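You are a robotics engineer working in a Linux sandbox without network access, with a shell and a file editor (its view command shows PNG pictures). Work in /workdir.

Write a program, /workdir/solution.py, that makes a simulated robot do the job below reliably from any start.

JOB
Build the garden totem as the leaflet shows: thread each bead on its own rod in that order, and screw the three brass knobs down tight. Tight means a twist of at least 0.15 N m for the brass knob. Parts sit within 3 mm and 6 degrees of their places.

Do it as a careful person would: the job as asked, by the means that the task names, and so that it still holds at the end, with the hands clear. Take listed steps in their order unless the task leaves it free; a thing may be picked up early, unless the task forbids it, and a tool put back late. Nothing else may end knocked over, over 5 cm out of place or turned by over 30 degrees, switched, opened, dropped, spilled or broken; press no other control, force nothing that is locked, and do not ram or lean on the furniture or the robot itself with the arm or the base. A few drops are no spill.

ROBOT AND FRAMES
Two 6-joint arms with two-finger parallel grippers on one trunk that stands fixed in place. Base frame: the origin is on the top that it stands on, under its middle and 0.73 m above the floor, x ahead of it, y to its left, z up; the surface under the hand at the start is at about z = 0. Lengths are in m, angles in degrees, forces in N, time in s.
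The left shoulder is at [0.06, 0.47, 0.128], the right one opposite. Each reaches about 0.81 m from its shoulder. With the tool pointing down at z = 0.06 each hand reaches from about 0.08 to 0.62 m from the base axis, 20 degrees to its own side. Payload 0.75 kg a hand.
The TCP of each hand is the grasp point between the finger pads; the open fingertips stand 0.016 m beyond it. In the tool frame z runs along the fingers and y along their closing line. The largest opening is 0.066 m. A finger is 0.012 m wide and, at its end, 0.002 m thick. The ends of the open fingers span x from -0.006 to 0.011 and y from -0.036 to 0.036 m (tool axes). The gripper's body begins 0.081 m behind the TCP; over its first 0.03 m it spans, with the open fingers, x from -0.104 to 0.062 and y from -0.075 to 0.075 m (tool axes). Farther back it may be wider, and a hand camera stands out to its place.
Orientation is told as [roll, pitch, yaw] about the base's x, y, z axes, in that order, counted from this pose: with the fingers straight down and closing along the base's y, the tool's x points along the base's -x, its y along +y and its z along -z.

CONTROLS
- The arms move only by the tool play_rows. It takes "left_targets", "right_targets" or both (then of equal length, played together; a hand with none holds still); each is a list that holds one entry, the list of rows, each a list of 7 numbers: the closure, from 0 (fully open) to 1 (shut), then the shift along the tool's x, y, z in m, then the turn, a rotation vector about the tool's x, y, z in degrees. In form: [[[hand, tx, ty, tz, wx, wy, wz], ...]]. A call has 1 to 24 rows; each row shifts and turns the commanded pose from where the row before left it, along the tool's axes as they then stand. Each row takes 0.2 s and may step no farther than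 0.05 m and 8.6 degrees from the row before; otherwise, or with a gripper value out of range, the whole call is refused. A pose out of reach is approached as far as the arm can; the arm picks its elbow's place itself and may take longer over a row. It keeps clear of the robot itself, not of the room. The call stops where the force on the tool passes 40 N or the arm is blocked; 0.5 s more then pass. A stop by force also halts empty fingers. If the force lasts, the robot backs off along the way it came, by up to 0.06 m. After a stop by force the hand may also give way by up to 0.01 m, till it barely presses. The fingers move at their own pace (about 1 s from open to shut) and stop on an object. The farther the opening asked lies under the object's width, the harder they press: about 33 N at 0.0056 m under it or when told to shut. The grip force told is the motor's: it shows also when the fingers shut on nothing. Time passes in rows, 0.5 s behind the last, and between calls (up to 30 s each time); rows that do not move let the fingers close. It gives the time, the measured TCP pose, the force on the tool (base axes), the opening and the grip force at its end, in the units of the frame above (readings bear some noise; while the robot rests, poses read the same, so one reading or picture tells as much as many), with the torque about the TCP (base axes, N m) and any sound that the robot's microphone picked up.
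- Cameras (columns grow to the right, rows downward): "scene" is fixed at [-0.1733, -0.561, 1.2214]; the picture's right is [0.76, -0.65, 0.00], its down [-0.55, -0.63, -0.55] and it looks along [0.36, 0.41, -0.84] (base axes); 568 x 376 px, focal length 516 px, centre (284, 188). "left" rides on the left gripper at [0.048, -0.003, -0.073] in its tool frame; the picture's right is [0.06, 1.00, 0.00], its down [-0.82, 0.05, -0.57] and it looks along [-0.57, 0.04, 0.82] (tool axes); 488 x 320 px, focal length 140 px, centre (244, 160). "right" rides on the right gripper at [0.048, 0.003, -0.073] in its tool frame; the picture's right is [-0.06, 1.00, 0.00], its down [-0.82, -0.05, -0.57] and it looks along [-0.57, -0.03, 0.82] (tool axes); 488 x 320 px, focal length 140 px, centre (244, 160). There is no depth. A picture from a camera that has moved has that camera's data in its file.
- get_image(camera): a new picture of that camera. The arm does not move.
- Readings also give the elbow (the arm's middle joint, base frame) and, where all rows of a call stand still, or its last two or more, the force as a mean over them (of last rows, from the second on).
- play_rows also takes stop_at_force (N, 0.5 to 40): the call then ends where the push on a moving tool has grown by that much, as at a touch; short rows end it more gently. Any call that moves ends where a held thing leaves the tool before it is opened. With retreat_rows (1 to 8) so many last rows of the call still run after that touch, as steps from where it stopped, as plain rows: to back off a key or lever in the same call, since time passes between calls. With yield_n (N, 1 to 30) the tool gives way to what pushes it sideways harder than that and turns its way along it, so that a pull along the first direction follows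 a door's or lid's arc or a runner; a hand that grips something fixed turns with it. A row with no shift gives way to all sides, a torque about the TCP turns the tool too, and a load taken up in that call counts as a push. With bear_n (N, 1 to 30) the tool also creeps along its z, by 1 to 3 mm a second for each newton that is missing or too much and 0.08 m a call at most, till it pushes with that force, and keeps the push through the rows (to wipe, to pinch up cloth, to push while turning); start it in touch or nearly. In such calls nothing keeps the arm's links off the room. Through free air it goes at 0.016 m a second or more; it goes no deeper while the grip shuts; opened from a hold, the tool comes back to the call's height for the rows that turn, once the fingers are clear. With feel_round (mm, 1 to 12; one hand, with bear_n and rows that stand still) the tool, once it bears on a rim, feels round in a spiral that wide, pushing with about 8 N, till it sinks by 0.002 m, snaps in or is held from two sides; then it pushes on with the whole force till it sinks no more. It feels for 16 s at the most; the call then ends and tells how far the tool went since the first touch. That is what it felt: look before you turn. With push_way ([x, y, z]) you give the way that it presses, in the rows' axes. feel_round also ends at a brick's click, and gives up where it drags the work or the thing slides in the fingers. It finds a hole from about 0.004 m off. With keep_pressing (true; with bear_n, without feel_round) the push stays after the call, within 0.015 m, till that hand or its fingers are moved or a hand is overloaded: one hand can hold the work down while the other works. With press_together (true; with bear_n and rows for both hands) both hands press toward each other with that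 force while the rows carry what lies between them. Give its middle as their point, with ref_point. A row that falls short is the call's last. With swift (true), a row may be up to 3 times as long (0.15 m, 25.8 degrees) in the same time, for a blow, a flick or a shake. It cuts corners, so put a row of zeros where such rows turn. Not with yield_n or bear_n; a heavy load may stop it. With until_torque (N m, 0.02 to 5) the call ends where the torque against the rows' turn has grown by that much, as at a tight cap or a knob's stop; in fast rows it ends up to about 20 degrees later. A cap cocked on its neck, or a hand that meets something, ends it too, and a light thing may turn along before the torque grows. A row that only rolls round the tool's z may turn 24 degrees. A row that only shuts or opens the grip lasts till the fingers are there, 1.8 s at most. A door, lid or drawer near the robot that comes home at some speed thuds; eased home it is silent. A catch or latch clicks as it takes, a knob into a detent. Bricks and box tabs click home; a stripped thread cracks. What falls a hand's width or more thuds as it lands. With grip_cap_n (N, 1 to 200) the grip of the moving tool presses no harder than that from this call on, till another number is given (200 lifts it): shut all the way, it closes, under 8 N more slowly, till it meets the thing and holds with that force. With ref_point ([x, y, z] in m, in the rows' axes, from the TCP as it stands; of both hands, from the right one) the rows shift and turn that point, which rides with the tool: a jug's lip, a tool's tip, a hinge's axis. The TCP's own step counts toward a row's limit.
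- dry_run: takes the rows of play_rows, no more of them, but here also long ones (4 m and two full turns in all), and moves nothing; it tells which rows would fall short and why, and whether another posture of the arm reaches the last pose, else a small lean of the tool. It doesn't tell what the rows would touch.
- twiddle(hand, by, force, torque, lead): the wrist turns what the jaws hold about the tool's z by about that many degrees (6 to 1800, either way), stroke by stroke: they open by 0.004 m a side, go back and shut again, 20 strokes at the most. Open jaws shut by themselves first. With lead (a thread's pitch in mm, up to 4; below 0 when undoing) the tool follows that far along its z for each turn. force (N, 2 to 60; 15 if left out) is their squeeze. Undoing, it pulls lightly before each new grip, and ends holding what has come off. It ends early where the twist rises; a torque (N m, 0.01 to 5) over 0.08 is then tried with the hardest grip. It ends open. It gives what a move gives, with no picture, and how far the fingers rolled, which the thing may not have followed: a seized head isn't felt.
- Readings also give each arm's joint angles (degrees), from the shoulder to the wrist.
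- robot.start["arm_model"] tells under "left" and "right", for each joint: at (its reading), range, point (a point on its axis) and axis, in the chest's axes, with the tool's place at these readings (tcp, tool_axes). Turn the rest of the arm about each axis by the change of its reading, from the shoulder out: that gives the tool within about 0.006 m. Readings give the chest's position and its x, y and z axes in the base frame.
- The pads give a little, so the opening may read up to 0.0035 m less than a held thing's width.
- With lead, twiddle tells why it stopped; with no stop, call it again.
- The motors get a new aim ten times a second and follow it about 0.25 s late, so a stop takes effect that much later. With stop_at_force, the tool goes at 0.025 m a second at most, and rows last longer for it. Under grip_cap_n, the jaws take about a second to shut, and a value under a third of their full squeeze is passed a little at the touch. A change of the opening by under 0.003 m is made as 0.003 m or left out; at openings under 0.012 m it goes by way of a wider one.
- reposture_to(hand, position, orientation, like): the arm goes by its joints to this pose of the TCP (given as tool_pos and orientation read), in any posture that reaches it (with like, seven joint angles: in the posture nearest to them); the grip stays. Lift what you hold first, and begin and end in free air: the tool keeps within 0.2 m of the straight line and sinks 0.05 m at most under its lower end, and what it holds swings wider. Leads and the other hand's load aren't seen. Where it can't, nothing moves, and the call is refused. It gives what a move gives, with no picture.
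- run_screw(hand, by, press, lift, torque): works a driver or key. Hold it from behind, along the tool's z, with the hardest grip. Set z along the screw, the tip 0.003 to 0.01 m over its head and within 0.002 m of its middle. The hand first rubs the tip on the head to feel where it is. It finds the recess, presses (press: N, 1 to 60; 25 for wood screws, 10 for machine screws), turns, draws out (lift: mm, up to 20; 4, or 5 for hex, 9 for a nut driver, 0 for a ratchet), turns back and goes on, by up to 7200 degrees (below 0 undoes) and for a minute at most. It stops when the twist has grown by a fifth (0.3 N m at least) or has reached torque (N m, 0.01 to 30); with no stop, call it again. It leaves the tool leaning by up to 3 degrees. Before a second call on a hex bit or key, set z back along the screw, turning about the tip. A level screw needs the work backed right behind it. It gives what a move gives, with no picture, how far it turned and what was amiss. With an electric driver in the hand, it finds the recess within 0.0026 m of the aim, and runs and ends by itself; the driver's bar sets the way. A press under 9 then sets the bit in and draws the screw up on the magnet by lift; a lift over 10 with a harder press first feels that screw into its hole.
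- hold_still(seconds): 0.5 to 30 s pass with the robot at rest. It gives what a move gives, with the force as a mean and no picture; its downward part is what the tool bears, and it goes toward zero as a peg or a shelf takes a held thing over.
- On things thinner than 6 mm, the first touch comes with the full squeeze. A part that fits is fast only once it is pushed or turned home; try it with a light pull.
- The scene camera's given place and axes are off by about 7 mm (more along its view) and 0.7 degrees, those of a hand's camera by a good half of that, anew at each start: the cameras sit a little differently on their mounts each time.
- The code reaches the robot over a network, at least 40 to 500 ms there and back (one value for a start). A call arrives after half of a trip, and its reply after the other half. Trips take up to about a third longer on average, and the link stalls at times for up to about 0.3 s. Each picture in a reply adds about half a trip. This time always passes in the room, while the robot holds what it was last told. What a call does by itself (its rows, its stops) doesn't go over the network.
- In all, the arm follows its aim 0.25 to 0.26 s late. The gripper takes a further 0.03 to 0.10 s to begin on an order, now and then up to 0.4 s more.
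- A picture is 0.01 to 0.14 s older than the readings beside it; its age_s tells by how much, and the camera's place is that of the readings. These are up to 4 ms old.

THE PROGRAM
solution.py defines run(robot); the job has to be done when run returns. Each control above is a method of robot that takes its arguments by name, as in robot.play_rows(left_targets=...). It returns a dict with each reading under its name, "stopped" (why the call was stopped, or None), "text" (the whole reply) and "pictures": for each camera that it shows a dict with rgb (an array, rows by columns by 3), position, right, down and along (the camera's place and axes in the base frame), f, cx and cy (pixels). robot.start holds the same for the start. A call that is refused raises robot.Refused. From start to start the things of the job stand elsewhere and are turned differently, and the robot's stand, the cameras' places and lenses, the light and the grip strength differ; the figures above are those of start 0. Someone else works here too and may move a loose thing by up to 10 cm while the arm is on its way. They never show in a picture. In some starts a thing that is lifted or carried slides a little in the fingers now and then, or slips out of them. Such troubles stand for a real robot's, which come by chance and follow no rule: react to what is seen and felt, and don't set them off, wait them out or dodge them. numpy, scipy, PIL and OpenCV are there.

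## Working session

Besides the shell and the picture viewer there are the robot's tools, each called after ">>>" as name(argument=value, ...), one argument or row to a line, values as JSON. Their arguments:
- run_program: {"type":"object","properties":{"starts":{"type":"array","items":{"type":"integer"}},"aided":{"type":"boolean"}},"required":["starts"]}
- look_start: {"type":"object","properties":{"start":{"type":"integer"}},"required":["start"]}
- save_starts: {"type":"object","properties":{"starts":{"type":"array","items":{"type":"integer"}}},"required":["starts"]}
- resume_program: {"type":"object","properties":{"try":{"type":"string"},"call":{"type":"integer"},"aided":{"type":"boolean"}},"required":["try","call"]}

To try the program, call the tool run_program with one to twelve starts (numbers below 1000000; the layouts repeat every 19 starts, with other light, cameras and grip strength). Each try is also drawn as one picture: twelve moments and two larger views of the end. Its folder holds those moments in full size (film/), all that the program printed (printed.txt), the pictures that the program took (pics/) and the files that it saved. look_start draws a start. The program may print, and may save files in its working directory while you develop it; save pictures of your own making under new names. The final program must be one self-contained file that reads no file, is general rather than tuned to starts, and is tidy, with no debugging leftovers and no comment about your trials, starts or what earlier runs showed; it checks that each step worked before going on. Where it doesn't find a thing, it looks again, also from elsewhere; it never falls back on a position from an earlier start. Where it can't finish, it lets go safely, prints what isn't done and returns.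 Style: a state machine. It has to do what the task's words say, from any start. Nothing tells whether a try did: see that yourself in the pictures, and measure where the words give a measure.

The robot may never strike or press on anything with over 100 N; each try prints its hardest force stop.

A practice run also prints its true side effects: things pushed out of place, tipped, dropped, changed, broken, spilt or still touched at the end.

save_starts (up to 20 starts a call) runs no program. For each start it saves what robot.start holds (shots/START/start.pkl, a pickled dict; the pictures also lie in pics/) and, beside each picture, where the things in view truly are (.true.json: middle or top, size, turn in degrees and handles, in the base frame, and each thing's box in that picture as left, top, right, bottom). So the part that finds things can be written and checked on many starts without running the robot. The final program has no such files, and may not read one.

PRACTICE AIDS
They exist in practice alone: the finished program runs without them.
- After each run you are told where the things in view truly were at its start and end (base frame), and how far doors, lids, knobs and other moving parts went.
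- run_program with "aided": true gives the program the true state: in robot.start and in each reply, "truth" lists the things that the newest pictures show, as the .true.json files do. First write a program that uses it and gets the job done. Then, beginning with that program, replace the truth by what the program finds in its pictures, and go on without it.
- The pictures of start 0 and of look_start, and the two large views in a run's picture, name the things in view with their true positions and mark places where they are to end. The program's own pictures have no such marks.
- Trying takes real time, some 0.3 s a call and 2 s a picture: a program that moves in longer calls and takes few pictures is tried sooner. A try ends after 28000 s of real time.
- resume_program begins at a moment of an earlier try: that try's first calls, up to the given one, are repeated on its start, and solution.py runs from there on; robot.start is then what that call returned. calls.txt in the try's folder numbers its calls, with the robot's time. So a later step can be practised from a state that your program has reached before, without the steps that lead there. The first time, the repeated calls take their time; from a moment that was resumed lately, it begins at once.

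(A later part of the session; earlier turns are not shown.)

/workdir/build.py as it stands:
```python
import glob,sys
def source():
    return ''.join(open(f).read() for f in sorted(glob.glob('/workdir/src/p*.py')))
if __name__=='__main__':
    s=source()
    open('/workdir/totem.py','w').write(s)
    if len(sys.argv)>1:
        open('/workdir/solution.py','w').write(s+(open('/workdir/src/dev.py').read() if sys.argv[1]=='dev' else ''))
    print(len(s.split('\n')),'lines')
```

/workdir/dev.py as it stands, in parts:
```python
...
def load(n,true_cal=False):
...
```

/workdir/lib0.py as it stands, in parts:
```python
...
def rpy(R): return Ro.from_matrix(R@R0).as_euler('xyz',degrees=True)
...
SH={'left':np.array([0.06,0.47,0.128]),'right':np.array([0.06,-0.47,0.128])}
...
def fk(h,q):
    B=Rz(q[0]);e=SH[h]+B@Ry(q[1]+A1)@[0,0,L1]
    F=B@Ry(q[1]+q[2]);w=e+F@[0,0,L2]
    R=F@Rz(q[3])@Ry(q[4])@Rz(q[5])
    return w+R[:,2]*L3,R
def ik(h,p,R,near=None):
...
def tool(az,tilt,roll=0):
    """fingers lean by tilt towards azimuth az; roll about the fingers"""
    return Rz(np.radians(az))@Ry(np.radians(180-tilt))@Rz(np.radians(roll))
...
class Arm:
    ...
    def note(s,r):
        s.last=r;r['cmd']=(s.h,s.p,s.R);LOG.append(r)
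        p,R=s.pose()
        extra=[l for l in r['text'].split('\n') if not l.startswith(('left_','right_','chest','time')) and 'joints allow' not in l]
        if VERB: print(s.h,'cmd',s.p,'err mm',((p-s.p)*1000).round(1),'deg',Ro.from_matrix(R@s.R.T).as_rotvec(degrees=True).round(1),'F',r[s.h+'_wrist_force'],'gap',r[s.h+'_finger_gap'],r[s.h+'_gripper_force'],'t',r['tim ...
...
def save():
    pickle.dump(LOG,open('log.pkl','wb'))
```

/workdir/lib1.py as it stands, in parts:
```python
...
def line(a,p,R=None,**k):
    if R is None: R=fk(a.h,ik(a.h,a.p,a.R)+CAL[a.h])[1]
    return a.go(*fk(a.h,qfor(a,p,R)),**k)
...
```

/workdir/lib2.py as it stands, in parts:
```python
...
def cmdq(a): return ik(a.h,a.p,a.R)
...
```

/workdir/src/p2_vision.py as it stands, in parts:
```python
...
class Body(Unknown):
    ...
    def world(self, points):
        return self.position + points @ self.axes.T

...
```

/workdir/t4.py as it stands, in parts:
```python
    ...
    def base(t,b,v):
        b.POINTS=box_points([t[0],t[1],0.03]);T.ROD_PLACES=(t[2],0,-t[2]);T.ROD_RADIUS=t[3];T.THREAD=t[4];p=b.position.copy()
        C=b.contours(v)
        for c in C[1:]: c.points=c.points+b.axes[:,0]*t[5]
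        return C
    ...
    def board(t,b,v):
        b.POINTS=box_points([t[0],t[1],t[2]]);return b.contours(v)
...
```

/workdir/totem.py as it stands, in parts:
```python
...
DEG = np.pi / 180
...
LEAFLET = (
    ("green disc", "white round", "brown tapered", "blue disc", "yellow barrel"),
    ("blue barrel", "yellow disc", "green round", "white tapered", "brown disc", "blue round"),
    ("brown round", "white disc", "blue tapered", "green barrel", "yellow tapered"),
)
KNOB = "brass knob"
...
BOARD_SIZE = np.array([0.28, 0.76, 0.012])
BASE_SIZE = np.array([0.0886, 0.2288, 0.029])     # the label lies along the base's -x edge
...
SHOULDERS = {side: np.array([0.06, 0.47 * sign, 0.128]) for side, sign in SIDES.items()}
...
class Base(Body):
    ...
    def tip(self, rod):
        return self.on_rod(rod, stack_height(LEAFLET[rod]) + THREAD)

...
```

```bash
cd /workdir && cat lib0.py && echo ------- && cat lib1.py && echo ------- && cat lib2.py && echo ------ && cat exp6.py
```

```text
import numpy as np, pickle
from scipy.spatial.transform import Rotation as Ro
np.set_printoptions(precision=4,suppress=True,linewidth=200)
R0=np.diag([-1,1,-1.])
def rot(rpy): return Ro.from_euler('xyz',rpy,degrees=True).as_matrix()@R0
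def rpy(R): return Ro.from_matrix(R@R0).as_euler('xyz',degrees=True)
def Rz(a):
    c,s=np.cos(a),np.sin(a);return np.array([[c,-s,0],[s,c,0],[0,0,1.]])
def Ry(a):
    c,s=np.cos(a),np.sin(a);return np.array([[c,0,s],[0,1,0],[-s,0,c]])
SH={'left':np.array([0.06,0.47,0.128]),'right':np.array([0.06,-0.47,0.128])}
L1,A1,L2,L3=0.3059,np.radians(11.22),0.3,0.1998
def qread(h,r):
    q=np.radians(np.array(r[h+'_joint angles']))[[0,1,3,4,5,6]]
    return q*([-1,1,1,-1,1,-1] if h=='left' else 1)
def fk(h,q):
    B=Rz(q[0]);e=SH[h]+B@Ry(q[1]+A1)@[0,0,L1]
    F=B@Ry(q[1]+q[2]);w=e+F@[0,0,L2]
    R=F@Rz(q[3])@Ry(q[4])@Rz(q[5])
    return w+R[:,2]*L3,R
def ik(h,p,R,near=None):
    w=np.array(p)-R[:,2]*L3-SH[h];d=np.linalg.norm(w)
    if d>L1+L2+0.004: return None
    q1=np.arctan2(w[1],w[0]);r=np.hypot(w[0],w[1])
    b=np.arccos(min(1,(d*d-L1*L1-L2*L2)/(2*L1*L2)))
    u=np.arctan2(r,w[2])-np.arctan2(L2*np.sin(b),L1+L2*np.cos(b))
    M=(Rz(q1)@Ry(u+b)).T@R
    q=np.array([q1,u-A1,b+A1,np.arctan2(M[1,2],M[0,2]),np.arccos(np.clip(M[2,2],-1,1)),np.arctan2(M[2,1],-M[2,0])])
    return q
def tool(az,tilt,roll=0):
    """fingers lean by tilt towards azimuth az; roll about the fingers"""
    return Rz(np.radians(az))@Ry(np.radians(180-tilt))@Rz(np.radians(roll))
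LOG=[];VERB=True
class Arm:
    def __init__(s,robot,h):
        s.r=robot;s.h=h;s.last=robot.start;s.g=0
        s.p,s.R=s.pose()
    def pose(s):
        return np.array(s.last[s.h+'_tool_pos']),rot(s.last[s.h+'_orientation'])
    def play(s,rows,**k):
        r=s.r.play_rows(**{s.h+'_targets':[[list(map(float,x)) for x in rows]]},**k)
        s.note(r);return r
    def note(s,r):
        s.last=r;r['cmd']=(s.h,s.p,s.R);LOG.append(r)
        p,R=s.pose()
        extra=[l for l in r['text'].split('\n') if not l.startswith(('left_','right_','chest','time')) and 'joints allow' not in l]
        if VERB: print(s.h,'cmd',s.p,'err mm',((p-s.p)*1000).round(1),'deg',Ro.from_matrix(R@s.R.T).as_rotvec(degrees=True).round(1),'F',r[s.h+'_wrist_force'],'gap',r[s.h+'_finger_gap'],r[s.h+'_gripper_force'],'t',r['time'],r['stopped'],extra)
    def rows(s,poses):
        out=[]
        for p,R in poses:
            out.append([s.g,*(s.R.T@(p-s.p)),*Ro.from_matrix(s.R.T@R).as_rotvec(degrees=True)]);s.p,s.R=p,R
        return out
    def run(s,poses,**k):
        for i in range(0,len(poses),24): r=s.play(s.rows(poses[i:i+24]),**k)
        return r
    def go(s,p,R=None,step=0.04,ang=7,**k):
        p=np.array(p,float);R=s.R if R is None else R
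        w=Ro.from_matrix(s.R.T@R).as_rotvec(degrees=True)
        n=int(max(1,np.ceil(np.linalg.norm(p-s.p)/step),np.ceil(np.linalg.norm(w)/ang)))
        return s.run([(s.p+(p-s.p)*i/n,s.R@Ro.from_rotvec(w*i/n,degrees=True).as_matrix()) for i in range(1,n+1)],**k)
    def pic(s,c=None):
        r=s.r.get_image(camera=c or s.h);r['state']={k:v for k,v in s.last.items() if k not in('pictures','truth')};LOG.append(r);return r
def save():
    pickle.dump(LOG,open('log.pkl','wb'))
-------
CAL={'right':np.r_[np.radians([-0.0,-0.27,0.12,-0.59,0.33,-3.19])],'left':np.radians([0.65,-0.93,0.82,-2.87,-1.26,-1.02])}
def qmeas(a):
    return ik(a.h,*a.pose())
def true_pose(a):
    return fk(a.h,qmeas(a)+CAL[a.h])
def qfor(a,p,R):
    q=ik(a.h,np.array(p,float),R)
    assert q is not None,(p,'unreachable')
    return q-CAL[a.h]
def jump(a,p,R):
    q=qfor(a,p,R);P,Q=fk(a.h,q)
    like=np.degrees(q)*([-1,1,1,-1,1,-1] if a.h=='left' else 1)
    r=a.r.reposture_to(hand=a.h,position=[float(x) for x in P],orientation=[float(x) for x in rpy(Q)],like=[float(x) for x in np.insert(like,2,0)])
    a.p,a.R=P,Q;a.note(r)
    print('   q',np.degrees(q).round(0),'dq',np.degrees(q-qmeas(a)).round(2))
    return q
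def line(a,p,R=None,**k):
    if R is None: R=fk(a.h,ik(a.h,a.p,a.R)+CAL[a.h])[1]
    return a.go(*fk(a.h,qfor(a,p,R)),**k)
def azim(h,p): return np.degrees(np.arctan2(p[1]-SH[h][1],p[0]-SH[h][0]))
-------
BAND=np.radians([0.2,0.85,0.6,0.2,0.3,0.3])
def bias(q):
    r=L1*np.sin(q[1]+A1)*0.75+0.45*L2*np.sin(q[1]+q[2])
    return np.radians([0,-1.0,-0.2,0,-0.2,0])
def cmdq(a): return ik(a.h,a.p,a.R)
def glide(a,qs,hold=1,**k):
    """follow read-space joint path with friction feed-forward"""
    prev=qmeas(a);s=np.zeros(6);poses=[]
    for q in qs:
        d=q-prev;s=np.where(abs(d)>np.radians(0.02),np.sign(d),s);prev=q
        poses.append(fk(a.h,q+a.bias+BAND*s))
    poses+=[poses[-1]]*hold
    r=a.run(poses,**k);a.s=s
    return r
def settle(a,q,tol=0.0005,n=4):
    for i in range(n):
        qm=qmeas(a);e=q-qm
        pe=fk(a.h,q)[0]-fk(a.h,qm)[0]
        print('   settle',i,np.degrees(e).round(2),(pe*1000).round(1))
        if np.linalg.norm(pe)<tol and abs(e).max()<np.radians(0.4): break
        c=cmdq(a)
        lag=c-qm
        move=abs(e)>np.radians(0.03)
        want=a.bias+BAND*np.sign(e)
        lag2=np.where(np.sign(e)==a.s,np.where(np.sign(e)>0,np.maximum(lag,want),np.minimum(lag,want)),want)
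        c=np.where(move,q+lag2,q+a.bias)
        a.s=np.where(move,np.sign(e),0)
        P=fk(a.h,c);a.run([P,P])
def tline(a,p,R=None,step=0.02,**k):
    p0,Rs=true_pose(a);p=np.array(p,float);R=Rs if R is None else R
    w=Ro.from_matrix(Rs.T@R).as_rotvec()
    n=int(max(1,np.ceil(np.linalg.norm(p-p0)/step),np.ceil(np.linalg.norm(w)/0.08)))
    qs=[qfor(a,p0+(p-p0)*i/n,Rs@Ro.from_rotvec(w*i/n).as_matrix()) for i in range(1,n+1)]
    r=glide(a,qs,**k)
    print('   tline err',((true_pose(a)[0]-p)*1000).round(1),np.degrees(qs[-1]-qmeas(a)).round(2))
    return qs[-1]
def tjump(a,p,R):
    q=qfor(a,p,R);s=np.sign(q-qmeas(a));c=q+a.bias+BAND*s
    P,Q=fk(a.h,c)
    like=np.degrees(c)*([-1,1,1,-1,1,-1] if a.h=='left' else 1)
    r=a.r.reposture_to(hand=a.h,position=[float(x) for x in P],orientation=[float(x) for x in rpy(Q)],like=[float(x) for x in np.insert(like,2,0)])
    a.p,a.R=P,Q;a.note(r);a.s=s
    return q
def grip(a,g,**k):
    a.g=g;return a.play([[g,0,0,0,0,0,0]],**k)
def arms(robot):
    L=Arm(robot,'left');A=Arm(robot,'right')
    L.bias=np.radians([0,-0.5,-0.2,0,-0.2,0]);A.bias=np.radians([0,-1.1,-0.25,0,-0.25,0])
    return L,A
------
VIEWS=[((0.22,0.30,0.23),0,0,0),((0.39,0.30,0.23),0,0,0),((0.40,0.12,0.26),0,8,0),((0.26,0.10,0.26),0,0,0),
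((0.24,0.14,0.26),35,25,0),((0.28,0.22,0.23),70,35,0),((0.38,0.18,0.25),105,25,0),((0.40,0.04,0.26),50,20,0),((0.38,0.06,0.25),70,15,-30),
((0.32,0.30,0.16),60,10,0),((0.30,0.30,0.15),-10,35,0),((0.22,0.33,0.14),-50,10,0)]
def qgo(a,q,hold=1):
    q0=cmdq(a)
    n=1
    while True:
        P=[fk(a.h,q0+(q-q0)*i/n) for i in range(n+1)]
        if all(np.linalg.norm(P[i][0]-P[i+1][0])<0.045 and Ro.from_matrix(P[i][1].T@P[i+1][1]).magnitude()<0.14 for i in range(n)): break
        n+=1
    a.run(P[1:]+[P[-1]]*hold)
def sync(a,q):
    P,Q=fk(a.h,q)
    like=np.degrees(q)*([-1,1,1,-1,1,-1] if a.h=='left' else 1)
    r=a.r.reposture_to(hand=a.h,position=[float(x) for x in P],orientation=[float(x) for x in rpy(Q)],like=[float(x) for x in np.insert(like,2,0)])
    a.p,a.R=P,Q;a.note(r)
def run(robot):
    L=Arm(robot,'left');A=Arm(robot,'right')
    LOG.append(robot.start)
    rng=np.random.default_rng(0)
    for a,s in((L,1),(A,-1)):
        qgo(a,ik(a.h,(a.p+0.15*(SH[a.h]-a.p))*[1,1,0]+[0,0,0.27],a.R))
        sync(a,ik(a.h,[0.26,0.45*s,0.26],tool(0,0)))
    for a,s in((L,1),(A,-1)):
        for p,az,t,roll in VIEWS:
            q=ik(a.h,np.array(p)*[1,s,1],tool(-s*az,t,-s*roll))
            qgo(a,q);a.pic()
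            if 'reach' in a.last['text']: print('reach',p);sync(a,q)
        for p,az,t in [((0.25,0.35,0.15),20,0),((0.45,0.38,0.12),20,10),((0.40,0.22,0.2),50,30),((0.33,0.05,0.29),55,10),((0.33,-0.08,0.29),60,40)]:
            q=ik(a.h,np.array(p)*[1,s,1],tool(-s*az,t));qgo(a,q)
            for k in range(10):
                d=rng.choice([-1,1],6)*np.radians([1.5,2.2,2.2,1.5,1.5,1.5])*rng.choice([1,1,0.6])
                qgo(a,q+d,hold=k%2)
                if 'reach' in a.last['text']: print('reach',p);sync(a,q)
            r=robot.hold_still(seconds=3);a.note(r)
        qgo(a,ik(a.h,[0.26,0.45*s,0.28],tool(0,0)))
    A.pic('scene')
    save()
```

```bash
cd /workdir && cat dev.py t7.py t1.py fric.py data.py; ls runs gt; for i in 1 2 3 4 5 7 8 9; do wc -l exp$i.py; done
```

```text
import os
os.environ['OPENBLAS_NUM_THREADS']='1'
import pickle,time,sys
import totem as T
from totem import *
from mont import mont
cv2.setNumThreads(1)
np.set_printoptions(precision=4,suppress=True,linewidth=200)
def load(n,true_cal=False):
    G=pickle.load(open(f'/workdir/gt/{n}.pkl','rb'));st=G['start'];cals={}
    for h in SIDES:
        R=Rotation.from_euler('xyz',st[h+'_orientation'],degrees=True).as_matrix()@TOOL_DOWN
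        c=cals[h]=Calibration(h,st['pictures'][h],np.array(st[h+'_tool_pos']),R)
        if true_cal:
            x=G['cal'][h];c.joints.value=x[:6].copy();c.mount.value=np.r_[x[6:9],c.camera_axes@x[9:]]
    V=[View(cals[v['h']],v['pic'],0.0659) for v in G['views']]
    return G,cals,V
def draw(view,bodies,centre=None,half=40,zoom=5,others=(),reach=2):
    if centre is None: x0=y0=0;w,h=view.size
    else:
        p=view.project(np.array(centre))[0];x0,y0=int(p[0])-half,int(p[1])-half;w=h=2*half
    M=np.array([[zoom,0,-x0*zoom+(zoom-1)/2],[0,zoom,-y0*zoom+(zoom-1)/2]],float)
    im=np.clip(cv2.warpAffine(view.rgb,M,(int(w*zoom),int(h*zoom)),flags=cv2.INTER_CUBIC),0,255).astype(np.uint8)
    for b in bodies:
        cover=view.cover(fingers=False) if b.held else view.cover(others)
        for c in b.contours(view):
            t=trace(view,c,cover,reach)
            if t is None: continue
            t=list(vars(t).values())[:4];px=view.project(t[0])[0]
            for p,n,f,cl in zip(px,*t[1:]):
                a=M@[*p,1];e=M@[*(p+n*f),1]
                cv2.circle(im,tuple((a*16).astype(int)),int(10+2*zoom),(255,0,0),-1,cv2.LINE_AA,4)
                if cl>0.15: cv2.circle(im,tuple((e*16).astype(int)),int(8+2*zoom),(0,255,255) if cl>0.5 else (255,0,255),-1,cv2.LINE_AA,4)
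    return im
from t1 import *
SEL=[0,1,2,3,4,5,6,7,9,11]
def one(n):
    G,cals,V=load(n);V=[v for i,v in enumerate(V) if i%12 in SEL]
    t=time.process_time();S=Scene(V);t=time.process_time()-t
    b=G['base'];bad=[]
    K=[(p,G['parts'][p.kind]) for p in S.loose if p.kind in G['parts']]
    D=np.array([(p.position-g['centre'])*1000 for p,g in K]);X=np.array([g['centre'][:2] for p,g in K])-[0.33,0]
    ok=np.hypot(*D[:,:2].T)<15;A=np.zeros((len(X),2,3));A[:,0,0]=A[:,1,1]=1;A[:,0,2]=-X[:,1];A[:,1,2]=X[:,0]
    s=np.linalg.lstsq(A[ok].reshape(-1,3),D[ok,:2].ravel())[0];D[:,:2]-=A@s
    for (p,g),d in zip(K,D):
        gt=min(g['tilt'],180-g['tilt'])
        if np.hypot(*d[:2])>3 or abs(p.tilt/DEG-gt)>6: bad.append('%s %d,%d,%d t%d/%d'%(p.kind,*d,p.tilt/DEG,gt))
    sc=sorted((round(float(agreement(p,best_views(V,p.position,4),S.bodies(p))),2),p.kind) for p in S.loose)
    lf=S.board.local(S.leaflet.position)
    print(n,'%.0fs'%t,'gauge',s.round(),'sd',np.std(D[ok],0).round(1),'lf',(lf[:2]*1000-[140,0]).round(0),round(S.leaflet.value[5]/DEG,1),'kn',[round(p.tilt/DEG) for p in S.loose if p.kind==KNOB],sc[0],S.missing() or '',bad or '','BASE' if abs((np.arctan2(S.base.axes[1,0],S.base.axes[0,0])/DEG-b['yaw']-90+180)%360-180)>3 else '',flush=True)
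    return S,V,G
def stored(n):
    S,C,P=pickle.load(open(f'gt/S{n}.pkl','rb'));G,_,V=load(n);V=[v for i,v in enumerate(V) if i%12 in SEL]
    for i,(v,p) in enumerate(zip(V,P)): v.calibration=C[i//len(SEL)];v.play.value=p;v.place()
    return S,V,G
if __name__=='__main__':
    for n in map(int,sys.argv[1:]):
        S,V,G=one(n);pickle.dump((S,[v.calibration for v in V[::len(SEL)]],[v.play.value for v in V]),open(f'gt/S{n}.pkl','wb'))
from dev import *
def wood(cals,V):
    X=np.stack([*np.meshgrid(np.arange(0.25,0.44,0.01),np.arange(-0.3,0.31,0.01)),],-1).reshape(-1,2);X=np.c_[X,np.full(len(X),0.012)]
    for c in cals.values():
        S=[]
        for v in V:
            if v.calibration is c:
                m=v.sees(X,v.cover(),0)
                if m.any(): S.append(v.sample(v.project(X[m])[0][None])[0])
        l=np.log(np.concatenate(S)+4);c.wood=np.median(l-l.mean(1,keepdims=True),0)+np.median(l.mean(1))
def truth_bodies(G):
    P=[Part(k,[*t['centre'][:2],np.mean(t['foot_top_z'])],UP,[0.0004]*3+[0.005,0.005,0.01]) for k,t in G['parts'].items() if t['tilt'] in(0,180)]
    b=G['base'];B=Base([*b["centre"][:2],0.041],turn(2,(b['yaw']+90)*DEG),[0.001,0.001,0.001,0.012,0.012,0.02])
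    return P,B
if __name__=='__main__':
    G,cals,V=load(3,True);wood(cals,V)
    P,B=truth_bodies(G)
    t=time.time();adjust(P+[B],V,[3,2,2],P+[B],True);print(time.time()-t)
    for h in cals: print(cals[h].joints.value/DEG,cals[h].mount.value*1000,G['cal'][h][:6]/DEG,G['cal'][h][6:9]*1000)
    print([(p.kind,round(agreement(p,V,P+[B]),2)) for p in P],agreement(B,V,P+[B]),B.value)
    bd=Board([0.35,0,0.012],np.eye(3),[0.05,0.05,1e-4,1e-4,1e-4,0.05]);adjust([bd],V,[20,10,5,3],P+[B]);print(bd.position,bd.value)
    F=Fingers(np.zeros(3))
    mont([draw(V[k],P+[B,bd,F],zoom=2,others=P+[B])[:480] for k in(15,13,21,3)],'v/m.png',2,1,list('abcd'))
def ref(n):
    G,_,V=load(n);D=pickle.load(open('gt/ref.pkl','rb'))[n]
    for v,p in zip(V,D['play']): v.calibration=D['cals'][v.calibration.side];v.play.value=p;v.place()
    return G,D,V
from lib0 import *
import glob
for f in sorted(glob.glob('runs/012*/log.pkl')):
    L=pickle.load(open(f,'rb'))
    for h in ['left','right']:
        Q=[];C=[];T=[]
        for r in L[1:]:
            if 'cmd' in r and r['cmd'][0]==h:
                q=ik(h,np.array(r[h+'_tool_pos']),rot(r[h+'_orientation']));c=ik(h,*r['cmd'][1:])
                Q.append(q);C.append(c)
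        Q=np.array(Q)[1:];C=np.array(C)[1:];d=np.degrees(np.diff(Q,axis=0));lag=np.degrees(C-Q)[1:];Q=Q[1:]
        o=''
        u=np.sin(Q[:,1]+A1);fo=np.sin(Q[:,1]+Q[:,2]);w=np.array([fk(h,q)[1][:2,2]@[np.cos(q[0]),np.sin(q[0])] for q in Q])
        for j in range(6):
            m=abs(d[:,j])>0.3;s=np.sign(d[:,j])
            g={1:u+0.6*fo+0.15*w,2:fo+0.3*w,4:w}.get(j)
            cols=[s,np.ones(len(d))]+([g*s,g] if g is not None else [])
            A=np.stack(cols,1)[m];x=np.linalg.lstsq(A,lag[m,j],rcond=None)[0]
            o+=f" |{' '.join('%.2f'%v for v in x)} s{(A@x-lag[m,j]).std():.2f}"
        print(f[-12:-8],h[0],o)
for i in range(12,len(d)-1):
    if i<26 or 44<i<60: print(np.degrees(Q[i]).round(0),d[i].round(1),lag[i].round(2))
import glob,pickle,json,numpy as np,os
NAMES=['green disc','white round','brown tapered','blue disc','yellow barrel','blue barrel','yellow disc','green round','white tapered','brown disc','blue round','brown round','white disc','blue tapered','green barrel','yellow tapered']
def surveys():
    out={}
    for f in sorted(glob.glob('runs/00[89]_*/log.pkl')+glob.glob('runs/01[02]_*/log.pkl')):
        out[int(f.split('start')[1].split('/')[0])%19]=f
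    return dict(sorted(out.items()))
def truth(L):
    lists=[r['truth'] for r in L if r.get('truth')]
    lists=[t['things'] if isinstance(t,dict) else t for t in lists]
    T=[];edges=set()
    for l in lists:
        ids=[]
        for t in l:
            k=[i for i,u in enumerate(T) if u['name']==t['name'] and np.linalg.norm(np.subtract(u['centre'],t['centre']))<0.012]
            if not k: T.append(t);k=[len(T)-1]
            ids.append(k[0])
        edges|=set(zip(ids,ids[1:]))
    order=[];left=list(range(len(T)))
    while left:
        k=[i for i in left if not any((j,i) in edges for j in left if j!=i)]
        k=k[0] if k else left[0]
        order.append(k);left.remove(k)
    return [T[i] for i in order]
if __name__=='__main__':
    for n,f in surveys().items():
        T=truth(pickle.load(open(f,'rb')))
        ok=[t['name'].split()[0] for t in T[1:17]]==[x.split()[1] for x in NAMES]
        print(n,len(T),ok,[(*t['centre'],t['tilt']) for t in T if 'knob' in t['name']],[(NAMES[i],t['tilt']) for i,t in enumerate(T[1:17]) if t['tilt']>3],[t['name'] for t in T[20:]])
gt:
0.pkl
1.pkl
10.pkl
11.pkl
12.pkl
13.pkl
14.pkl
15.pkl
16.pkl
17.pkl
18.pkl
2.pkl
3.pkl
4.pkl
5.pkl
6.pkl
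7.pkl
8.pkl
9.pkl
S0.pkl
S1.pkl
S10.pkl
S11.pkl
S12.pkl
S13.pkl
S14.pkl
S15.pkl
S16.pkl
S17.pkl
S18.pkl
S2.pkl
S3.pkl
S4.pkl
S5.pkl
S6.pkl
S7.pkl
S8.pkl
S9.pkl
ref.pkl

runs:
002_start3
003_start3
004_start3
005_start3
006_start3
007_start3
008_start19
008_start20
008_start21
008_start22
009_start19
009_start23
009_start24
009_start25
009_start26
009_start27
009_start28
009_start29
009_start30
009_start31
009_start32
009_start33
010_start34
010_start35
010_start36
010_start37
011_start3
012_start19
012_start27
012_start36
013_start3
014_start3
015_start3
016_start3
017_start3
018_start3
48 exp1.py
32 exp2.py
43 exp3.py
25 exp4.py
44 exp5.py
31 exp7.py
21 exp8.py
24 exp9.py
```

View /workdir/start0/pics/000_scene.png

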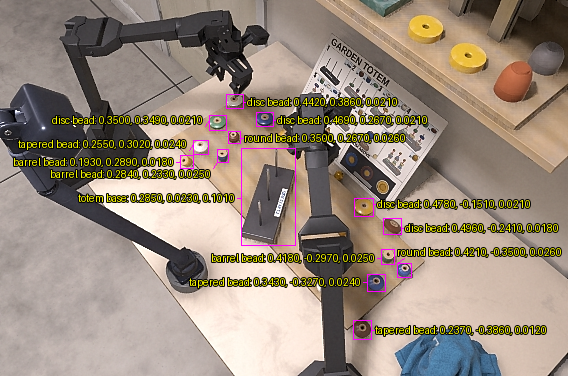

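```bash
cd /workdir && python build.py && cat > t13.py <<'EOF'
from t7 import *
import PIL.Image, PIL.ImageDraw
W=420;H=230
im=PIL.Image.new('RGB',(W*4,H*5),'white');d=PIL.ImageDraw.Draw(im)
for n in range(19):
    S,C,P=pickle.load(open(f'gt/S{n}.pkl','rb'))
    ox,oy=(n%4)*W,(n//4)*H
    f=lambda p:(ox+W/2-p[1]*370,oy+H-5-p[0]*370)
    d.polygon([f(S.board.world(BOARD_SIZE*[a,b,0]/2)) for a,b in((1,1),(1,-1),(-1,-1),(-1,1))],outline='orange')
    d.polygon([f(S.base.world(BASE_SIZE*[a,b,0]/2)) for a,b in((1,1),(1,-1),(-1,-1),(-1,1))],outline='black')
    d.line([f(S.leaflet.world(np.array([0,s*0.21,0]))) for s in(1,-1)],fill='red')
    for r in range(3):
        x,y=f(S.base.tip(r));d.ellipse([x-2,y-2,x+2,y+2],fill='black');d.text((x+3,y-4),str(r),fill='black')
    for p in S.loose:
        x,y=f(p.position);r=p.shape.radius*370
        rod=[i for i,s in enumerate(LEAFLET) if p.kind in s]
        d.ellipse([x-r,y-r,x+r,y+r],outline={'brass':'gold','white':'gray'}.get(p.colour,p.colour),fill='red' if p.tilt>0.15 else None,width=2)
        if rod:d.text((x-3,y-5),str(rod[0]),fill='black')
    for s in SHOULDERS.values():
        x,y=f(s);d.ellipse([x-18,y-18,x+18,y+18],outline='black');d.ellipse([x-200,y-200,x+200,y+200],outline=(220,220,220)) if 0 else None
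    d.text((ox+5,oy+5),str(n),fill='black')
    tips=np.array([S.base.tip(r) for r in range(3)])
    print(n,tips[:,:2].round(3).tolist(),[np.hypot(*(tips-s)[:,:2].T).round(2).tolist() for s in SHOULDERS.values()],[(p.kind,round(p.tilt/DEG)) for p in S.loose if p.tilt>0.1 and p.kind!=KNOB])
im.save('v/lay.png')
EOF
python t13.py
```

```text
821 lines
0 [[0.216, -0.023], [0.281, 0.023], [0.347, 0.069]] [[0.52, 0.5, 0.49], [0.47, 0.54, 0.61]] [('brown disc', 36), ('yellow barrel', 27)]
1 [[0.354, 0.023], [0.274, 0.019], [0.195, 0.015]] [[0.54, 0.5, 0.47], [0.57, 0.53, 0.5]] [('blue tapered', 13), ('white disc', 34)]
2 [[0.35, 0.026], [0.276, -0.006], [0.203, -0.038]] [[0.53, 0.52, 0.53], [0.57, 0.51, 0.45]] []
3 [[0.312, 0.091], [0.312, 0.011], [0.311, -0.069]] [[0.46, 0.52, 0.59], [0.61, 0.54, 0.47]] [('blue disc', 22), ('blue tapered', 22), ('yellow barrel', 89)]
4 [[0.214, -0.052], [0.278, -0.005], [0.343, 0.042]] [[0.54, 0.52, 0.51], [0.45, 0.51, 0.58]] [('yellow tapered', 44), ('green barrel', 84), ('yellow barrel', 89)]
5 [[0.353, 0.016], [0.273, 0.022], [0.194, 0.029]] [[0.54, 0.5, 0.46], [0.57, 0.54, 0.52]] [('white disc', 28)]
6 [[0.277, -0.056], [0.249, 0.019], [0.222, 0.094]] [[0.57, 0.49, 0.41], [0.47, 0.52, 0.59]] [('brown tapered', 15), ('brown disc', 31), ('yellow barrel', 30)]
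7 [[0.282, 0.036], [0.203, 0.023], [0.124, 0.009]] [[0.49, 0.47, 0.47], [0.55, 0.51, 0.48]] [('brown tapered', 42)]
8 [[0.311, 0.149], [0.312, 0.069], [0.313, -0.011]] [[0.41, 0.47, 0.54], [0.67, 0.59, 0.52]] []
9 [[0.31, 0.094], [0.31, 0.014], [0.31, -0.066]] [[0.45, 0.52, 0.59], [0.62, 0.54, 0.48]] [('blue tapered', 40)]
10 [[0.319, 0.095], [0.319, 0.015], [0.319, -0.065]] [[0.46, 0.52, 0.59], [0.62, 0.55, 0.48]] []
11 [[0.158, -0.033], [0.217, 0.021], [0.276, 0.075]] [[0.51, 0.48, 0.45], [0.45, 0.52, 0.59]] [('green barrel', 88)]
12 [[0.31, 0.144], [0.309, 0.064], [0.309, -0.016]] [[0.41, 0.48, 0.55], [0.66, 0.59, 0.52]] []
13 [[0.186, -0.059], [0.255, -0.019], [0.325, 0.02]] [[0.54, 0.53, 0.52], [0.43, 0.49, 0.56]] []
14 [[0.309, 0.145], [0.309, 0.065], [0.309, -0.015]] [[0.41, 0.48, 0.55], [0.66, 0.59, 0.52]] [('brown tapered', 16)]
15 [[0.321, -0.081], [0.254, -0.037], [0.187, 0.007]] [[0.61, 0.54, 0.48], [0.47, 0.47, 0.49]] [('brown disc', 30), ('yellow disc', 36)]
16 [[0.311, 0.091], [0.311, 0.011], [0.311, -0.069]] [[0.45, 0.52, 0.59], [0.62, 0.54, 0.47]] []
17 [[0.357, 0.105], [0.278, 0.089], [0.2, 0.072]] [[0.47, 0.44, 0.42], [0.65, 0.6, 0.56]] []
18 [[0.292, -0.061], [0.27, 0.016], [0.248, 0.093]] [[0.58, 0.5, 0.42], [0.47, 0.53, 0.59]] [('blue disc', 36)]
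```

View /workdir/v/lay.png

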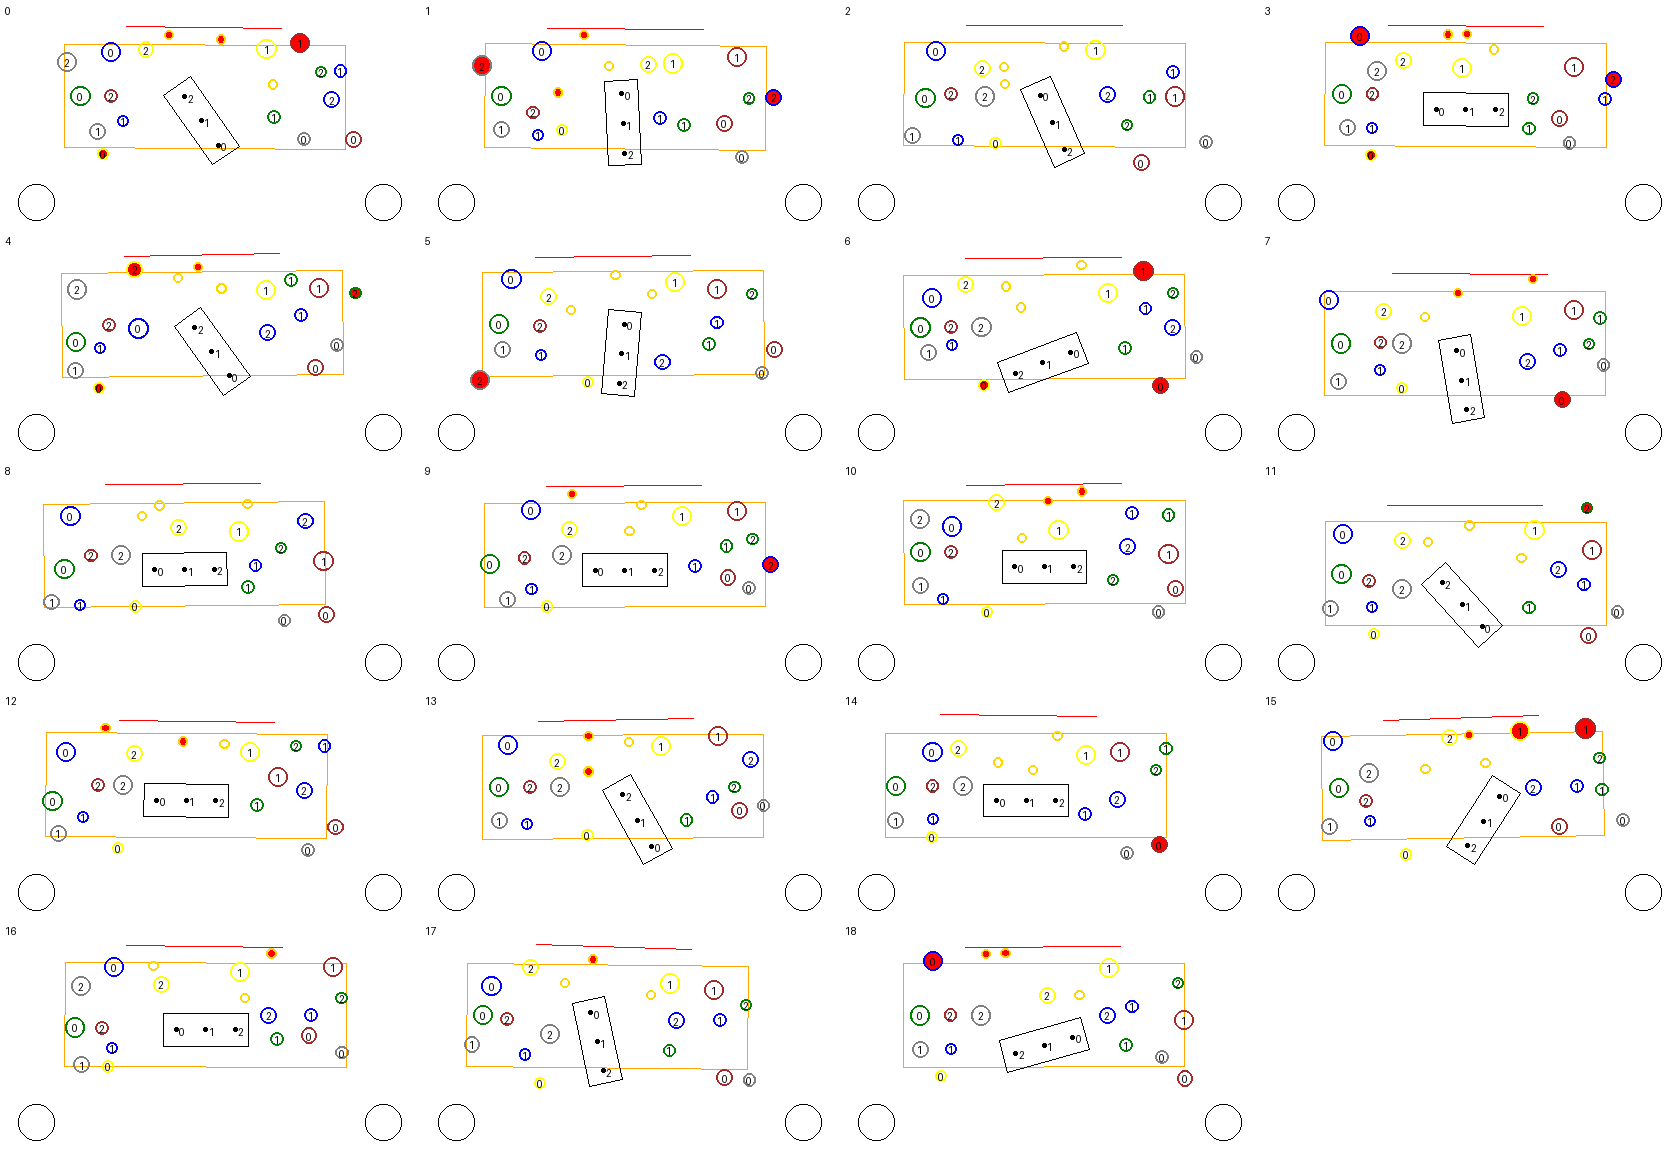

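```bash
cd /workdir && cat > exp10.py <<'EOF'
def run(robot):
    L=Arm(robot,'left');A=Arm(robot,'right')
    import lib0x
EOF
cat > exp10.py <<'EOF'
def qgo(a,q,hold=1):
    q0=cmdq(a)
    n=1
    while True:
        P=[fk(a.h,q0+(q-q0)*i/n) for i in range(n+1)]
        if all(np.linalg.norm(P[i][0]-P[i+1][0])<0.045 and Ro.from_matrix(P[i][1].T@P[i+1][1]).magnitude()<0.14 for i in range(n)): break
        n+=1
    a.run(P[1:]+[P[-1]]*hold)
def sync(a,q):
    P,Q=fk(a.h,q)
    like=np.degrees(q)*([-1,1,1,-1,1,-1] if a.h=='left' else 1)
    r=a.r.reposture_to(hand=a.h,position=[float(x) for x in P],orientation=[float(x) for x in rpy(Q)],like=[float(x) for x in np.insert(like,2,0)])
    a.p,a.R=P,Q;a.note(r)
VERB=False
def run(robot):
    L=Arm(robot,'left');A=Arm(robot,'right')
    for a,s in((L,1),(A,-1)):
        qgo(a,ik(a.h,(a.p+0.15*(SH[a.h]-a.p))*[1,1,0]+[0,0,0.27],a.R))
        sync(a,ik(a.h,[0.26,0.45*s,0.26],tool(0,0)))
    sync(A,ik('right',[0.26,-0.05,0.25],tool(60,0)))
    first=True
    for y in (0.01,-0.03):
      for z in (0.10,0.19):
        for az,lean,roll in((80,0,0),(80,0,90),(80,0,-90),(80,0,170),(80,30,0),(120,30,0),(160,25,0)):
            o=''
            for x in (0.08,0.10,0.12,0.14,0.16,0.18):
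                p=np.array([x,y,z]);R=tool(az,lean,roll)
                if ik('right',p,R) is None: o+=' u';continue
                row=[0,*(A.R.T@(p-A.p)),*Ro.from_matrix(A.R.T@R).as_rotvec(degrees=True)]
                t=robot.dry_run(right_targets=[[[float(v) for v in row]]])['text']
                if 'body' in t and first: print(t);first=False
                o+=' B' if 'body' in t else (' s' if 'short' in t else ' .')
            print(y,z,az,lean,roll,o)
EOF
cat lib0.py lib1.py lib2.py exp10.py > solution.py
```

```text
(no output)
```

>>> run_program(
  starts=[26],
)

```text
start 26: the program ran to its end; ended at 39 s after 173 calls; force stops 0; side effects: none; picture: runs/019_start26/film.png
truly, at the start (base frame, m): totem base middle [0.204, 0.024, 0.1], turned -170.0 degrees; disc bead middle [0.3, 0.349, 0.021], turned 90.0 degrees; round bead middle [0.242, -0.358, 0.026], turned 109.0 degrees; tapered bead middle [0.149, -0.247, 0.018], turned -171.0 degrees; disc bead middle [0.418, 0.38, 0.021], turned -131.0 degrees; barrel bead middle [0.18, 0.185, 0.025], turned 60.0 degrees; barrel bead middle [0.228, 0.244, 0.025], turned -18.0 degrees; disc bead middle [0.374, -0.138, 0.021], turned 124.0 degrees; round bead middle [0.37, -0.348, 0.026], turned -155.0 degrees; tapered bead middle [0.198, 0.356, 0.024], turned -79.0 degrees; disc bead middle [0.39, -0.279, 0.021], turned 89.0 degrees; round bead middle [0.282, -0.24, 0.026], turned 116.0 degrees; round bead middle [0.303, 0.242, 0.026], turned -177.0 degrees; disc bead middle [0.3, 0.185, 0.021], turned 90.0 degrees; tapered bead middle [0.251, -0.154, 0.024], turned 44.0 degrees; barrel bead middle [0.3, -0.319, 0.025], turned 90.0 degrees
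truly, at the end (base frame, m): totem base middle [0.204, 0.024, 0.1], turned -170.0 degrees; disc bead middle [0.3, 0.349, 0.021], turned 90.0 degrees; round bead middle [0.242, -0.358, 0.026], turned 109.0 degrees; tapered bead middle [0.149, -0.247, 0.018], turned -171.0 degrees; disc bead middle [0.418, 0.38, 0.021], turned -131.0 degrees; barrel bead middle [0.18, 0.185, 0.025], turned 60.0 degrees; barrel bead middle [0.228, 0.244, 0.025], turned -18.0 degrees; disc bead middle [0.374, -0.138, 0.021], turned 124.0 degrees; round bead middle [0.37, -0.348, 0.026], turned -155.0 degrees; tapered bead middle [0.198, 0.356, 0.024], turned -79.0 degrees; disc bead middle [0.39, -0.279, 0.021], turned 89.0 degrees; round bead middle [0.282, -0.24, 0.026], turned 116.0 degrees; round bead middle [0.303, 0.242, 0.026], turned -177.0 degrees; disc bead middle [0.3, 0.185, 0.021], turned 90.0 degrees; tapered bead middle [0.251, -0.154, 0.024], turned 44.0 degrees; barrel bead middle [0.3, -0.319, 0.025], turned 90.0 degrees
right hand would fall short: row 1 (row 1: the arm would meet the robot's body; short by 0.117 m and 10.0 degrees; no clear posture reaches the last pose from here; it does with the tool turned by [5.0, 30.0, 0.0] degrees about the base axes)
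0.01 0.1 80 0 0  B B B B B .
0.01 0.1 80 0 90  B B B B B .
0.01 0.1 80 0 -90  B B B B B .
0.01 0.1 80 0 170  B B B B B .
0.01 0.1 80 30 0  B B B B B .
0.01 0.1 120 30 0  B B . . . .
0.01 0.1 160 25 0  B . . . . .
0.01 0.19 80 0 0  B B B B B .
0.01 0.19 80 0 90  B B B B B .
0.01 0.19 80 0 -90  B B B B B .
0.01 0.19 80 0 170  B B B B B .
0.01 0.19 80 30 0  B B B B B .
0.01 0.19 120 30 0  B B . . . .
0.01 0.19 160 25 0  B . . . . .
-0.03 0.1 80 0 0  B B B B B .
-0.03 0.1 80 0 90  B B B B B .
-0.03 0.1 80 0 -90  B B B B B .
-0.03 0.1 80 0 170  B B B B B .
-0.03 0.1 80 30 0  B B B B . .
-0.03 0.1 120 30 0  B . . . . .
-0.03 0.1 160 25 0  . . . . . .
-0.03 0.19 80 0 0  B B B B B .
-0.03 0.19 80 0 90  B B B B B .
-0.03 0.19 80 0 -90  B B B B B .
-0.03 0.19 80 0 170  B B B B B .
-0.03 0.19 80 30 0  B B B B . .
-0.03 0.19 120 30 0  B . . . . .
-0.03 0.19 160 25 0  . . . . . .
```

```bash
cd /workdir && cat exp5.py exp7.py exp8.py exp9.py; tail -c 3500 runs/018_start3/printed.txt
```

```text
def arms(robot):
    L=Arm(robot,'left');A=Arm(robot,'right')
    L.bias=np.radians([0,-0.5,-0.2,0,-0.2,0]);A.bias=np.radians([0,-1.1,-0.25,0,-0.25,0])
    return L,A
def kn(r):
    print('     truth',[(t['name'][:5],*t['centre'],t['yaw'],t['tilt']) for t in r.get('truth',[]) if 'knob' in t['name'] or 'base' in t['name']])
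def probe(a,p,R):
    P,Q=a.p,a.R
    row=[0,*(Q.T@(p-P)),*Ro.from_matrix(Q.T@R).as_rotvec(degrees=True)]
    r=a.r.dry_run(**{a.h+'_targets':[[list(map(float,row))]]})
    return r
def run(robot):
    global VERB
    L,A=arms(robot);VERB=False
    tjump(L,[0.25,0.42,0.26],rot([0,0,0]))
    tjump(A,[0.30,-0.2,0.26],tool(0,0))
    r=probe(A,np.array([0.17,-0.14,0.26]),tool(30,35));print({k:v for k,v in r.items() if k!='truth'})
    for z in(0.03,0.24):
      for az,t in((0,0),(90,0),(30,35),(90,35)):
        o=''
        for x in(0.10,0.15,0.2):
            for y in(-0.3,-0.2,-0.1,0):
                r=probe(A,np.array([x,y,z]),tool(az,t));o+='B' if 'body' in r['text'] else 'x' if 'short' in r['text'] and 'short by' in r['text'] else '.'
            o+=' '
        print(z,az,t,o)
    VERB=True
    K=np.array([0.474,-0.055,0.030]);R=tool(95,0)
    tjump(A,[0.42,-0.13,0.2],R)
    tjump(A,K+[-0.005,-0.005,0.07],R);kn(A.pic())
    q=tline(A,K+[0,0,0.03],R);settle(A,q,n=2);A.pic()
    q=tline(A,K,R,step=0.01);settle(A,q,n=2);A.pic()
    grip(A,1,grip_cap_n=15);A.pic()
    tline(A,K+[-0.01,-0.01,0.06],R);kn(A.pic())
    VERB=False
    tjump(A,[0.38,-0.14,0.24],R)
    rod=np.array([0.311,-0.065,0.169]);R=tool(58,0)
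    Q=tool(-90,75);c=rod+np.array([-0.07,0.14,0.06])
    tjump(A,rod+[0,0,0.06],R)
    VERB=True
    q=tline(A,rod+[0,0,0.026],R,step=0.01);settle(A,q,n=2);kn(A.pic())
    r=A.play([[1,0,0,0,0,0,0]]*8,bear_n=3);kn(A.pic());print(true_pose(A)[0])
    for i in range(4):
        r=robot.twiddle(hand='right',by=720,lead=1,torque=0.25);A.note(r);kn(A.pic());print(true_pose(A)[0],r['right_torque'])
    save()
VIEWS=[((0.22,0.30,0.23),0,0,0),((0.39,0.30,0.23),0,0,0),((0.40,0.12,0.26),0,8,0),((0.26,0.10,0.26),0,0,0),
((0.24,0.14,0.26),35,25,0),((0.28,0.22,0.23),70,35,0),((0.38,0.18,0.25),105,25,0),((0.40,0.04,0.26),50,20,0),((0.38,0.06,0.25),70,15,-30),
((0.32,0.30,0.16),60,10,0),((0.30,0.30,0.15),-10,35,0),((0.22,0.33,0.14),-50,10,0)]
def qgo(a,q,hold=1):
    q0=cmdq(a)
    n=1
    while True:
        P=[fk(a.h,q0+(q-q0)*i/n) for i in range(n+1)]
        if all(np.linalg.norm(P[i][0]-P[i+1][0])<0.045 and Ro.from_matrix(P[i][1].T@P[i+1][1]).magnitude()<0.14 for i in range(n)): break
        n+=1
    a.run(P[1:]+[P[-1]]*hold)
def sync(a,q):
    P,Q=fk(a.h,q)
    like=np.degrees(q)*([-1,1,1,-1,1,-1] if a.h=='left' else 1)
    r=a.r.reposture_to(hand=a.h,position=[float(x) for x in P],orientation=[float(x) for x in rpy(Q)],like=[float(x) for x in np.insert(like,2,0)])
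    a.p,a.R=P,Q;a.note(r)

def run(robot):
    L=Arm(robot,'left');A=Arm(robot,'right')
    a=A
    q=ik(a.h,[0.33,-0.1,0.26],tool(50,25));sync(a,q)
    d=np.radians([0.08,0.25,0.15,0.1,0.1,0.1])
    for s in [1]*16+[-1]*22+[1]*10:
        q=q+s*d;qgo(a,q,hold=0)
    for s in [1,-1,1,-1,1,-1]:
        a.run([fk(a.h,q+s*d*k*2) for k in range(1,11)]);q=q+s*d*20
    for s in [1,-1,1,-1,1,-1]:
        a.run([fk(a.h,q+s*d*8)]);q=q+s*d*8
    for k in range(4): a.run([fk(a.h,q)])
    for k in range(3): a.note(robot.hold_still(seconds=5))
    save()
def run(robot):
    global VERB
    VERB=False
    A=Arm(robot,'right')
    def st(tag,r):
        q=np.degrees(qmeas(A))
        print(tag,r['time'],true_pose(A)[0],'q6',q[5].round(0),'gap',r['right_finger_gap'],r['right_gripper_force'],'F',r['right_wrist_force'],'T',r['right_torque'],r['stopped'],[l[:100] for l in r['text'].split('\n') if not l.startswith(('left_','right_','chest','time')) and 'joints allow' not in l])
        return q[5]
    def roll(g,deg,dz=0,**k):
        n=int(np.ceil(abs(deg)/23));return A.play([[g,0,0,dz/n,0,0,deg/n]]*n,**k)
    try:
        q6=st('start',robot.start)
        for i in range(14):
            r=roll(1,150-q6,until_torque=0.12);q6=st('turn',r)
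            if i%3==0 or r['stopped']: A.pic()
            if r['stopped']: break
            A.play([[0.5,0,0,0,0,0,0]])
            r=roll(0.5,-150-q6,dz=0.0008);q6=np.degrees(qmeas(A))[5]
            r=A.play([[1,0,0,0,0,0,0]],grip_cap_n=15)
        A.pic()
    finally: save()
def run(robot):
    global VERB
    VERB=False
    A=Arm(robot,'right')
    def st(tag,r):
        q=np.degrees(qmeas(A))
        print(tag,r['time'],true_pose(A)[0],'q6',q[5].round(0),'gap',r['right_finger_gap'],r['right_gripper_force'],'F',r['right_wrist_force'],'T',r['right_torque'],r['stopped'],[l[:100] for l in r['text'].split('\n') if not l.startswith(('left_','right_','chest','time')) and 'joints allow' not in l])
        return q[5]
    def roll(g,deg,dz=0,**k):
        n=int(np.ceil(abs(deg)/23));return A.play([[g,0,0,dz/n,0,0,deg/n]]*n,**k)
    try:
        q6=st('start',robot.start)
        A.bias=np.radians([0,-1.3,-0.3,0,-0.1,0])
        A.play([[0.5,0,0,0,0,0,0]])
        p,R=true_pose(A);tjump(A,[0.3115,-0.0625,0.19],R);q=tline(A,[0.3115,-0.0625,0.177],R,step=0.005)
        A.play([[1,0,0,0,0,0,0]],grip_cap_n=60)
        def tq(d):
            r=A.play([[1,0,0,0,0,0,d]]+[[1,0,0,0,0,0,0]]*8);print((np.degrees(qmeas(A))[5].round(1).item(),r['right_torque'][2],r['right_finger_gap']),end=' ')
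        for d in [-1]*4+[-3]*5+[3]*12: tq(d)
        A.play([[0.5,0,0,0,0,0,0]]);A.play([[1,0,0,0,0,0,0]]);print()
        for d in [-1]*4+[-3]*8+[-10]*3: tq(d)
        print()
        r=robot.twiddle(hand='right',by=200,lead=1,torque=0.3);A.note(r);st('tw',r)
    finally: save()
start 130.5 [ 0.3126 -0.0629  0.1648] q6 -123.0 gap 0.022 13.4 F [-0.4, 0.5, -0.1] T [-0.01, 0.05, -0.15] stopped in row 3 (right hand): the torque grew by the amount asked; the commanded pose is now the measured one ['stopped in row 3 (right hand): the torque grew by the amount asked; the commanded pose is now the me']
   tline err [ 1.1 -0.2 -3.3] [ 0.1  -0.16 -0.36  0.06  0.44  0.08]
(-123.8, -0.2, 0.0241) (-125.0, -0.21, 0.0241) (-125.8, -0.17, 0.0241) (-126.9, -0.21, 0.0241) (-129.7, -0.16, 0.0241) (-133.1, -0.15, 0.0238) (-136.1, -0.17, 0.0238) (-139.4, -0.08, 0.0238) (-142.2, -0.08, 0.0238) (-140.3, 0.08, 0.0238) (-137.5, 0.1, 0.0238) (-134.6, 0.11, 0.0238) (-131.6, 0.13, 0.0238) (-128.6, 0.16, 0.0238) (-125.8, 0.2, 0.0241) (-122.8, 0.22, 0.0241) (-119.7, 0.23, 0.0241) (-116.9, 0.24, 0.0241) (-113.8, 0.25, 0.0241) (-110.8, 0.18, 0.0241) (-107.7, 0.17, 0.0238) 
(-107.1, -0.1, 0.0238) (-107.6, -0.19, 0.0238) (-108.7, -0.21, 0.0238) (-109.9, -0.21, 0.0238) (-112.6, -0.19, 0.0238) (-115.9, -0.19, 0.0238) (-118.6, -0.14, 0.0238) (-122.1, -0.14, 0.0238) (-124.9, -0.14, 0.0238) (-128.0, -0.1, 0.0238) (-131.6, -0.06, 0.0238) (-134.2, -0.04, 0.0238) (-144.5, -0.06, 0.0238) (-154.4, -0.06, 0.0238) (-164.6, -0.02, 0.0238) 
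tw 250.5 [ 0.3121 -0.0765  0.1687] q6 3.0 gap 0.0 25.9 F [1.3, -0.5, 3.4] T [-0.04, 0.02, -0.03] the grip shut on nothing ['fingers rolled: 126.0', 'strokes: 2', 'stopped: the grip shut on nothing']
```

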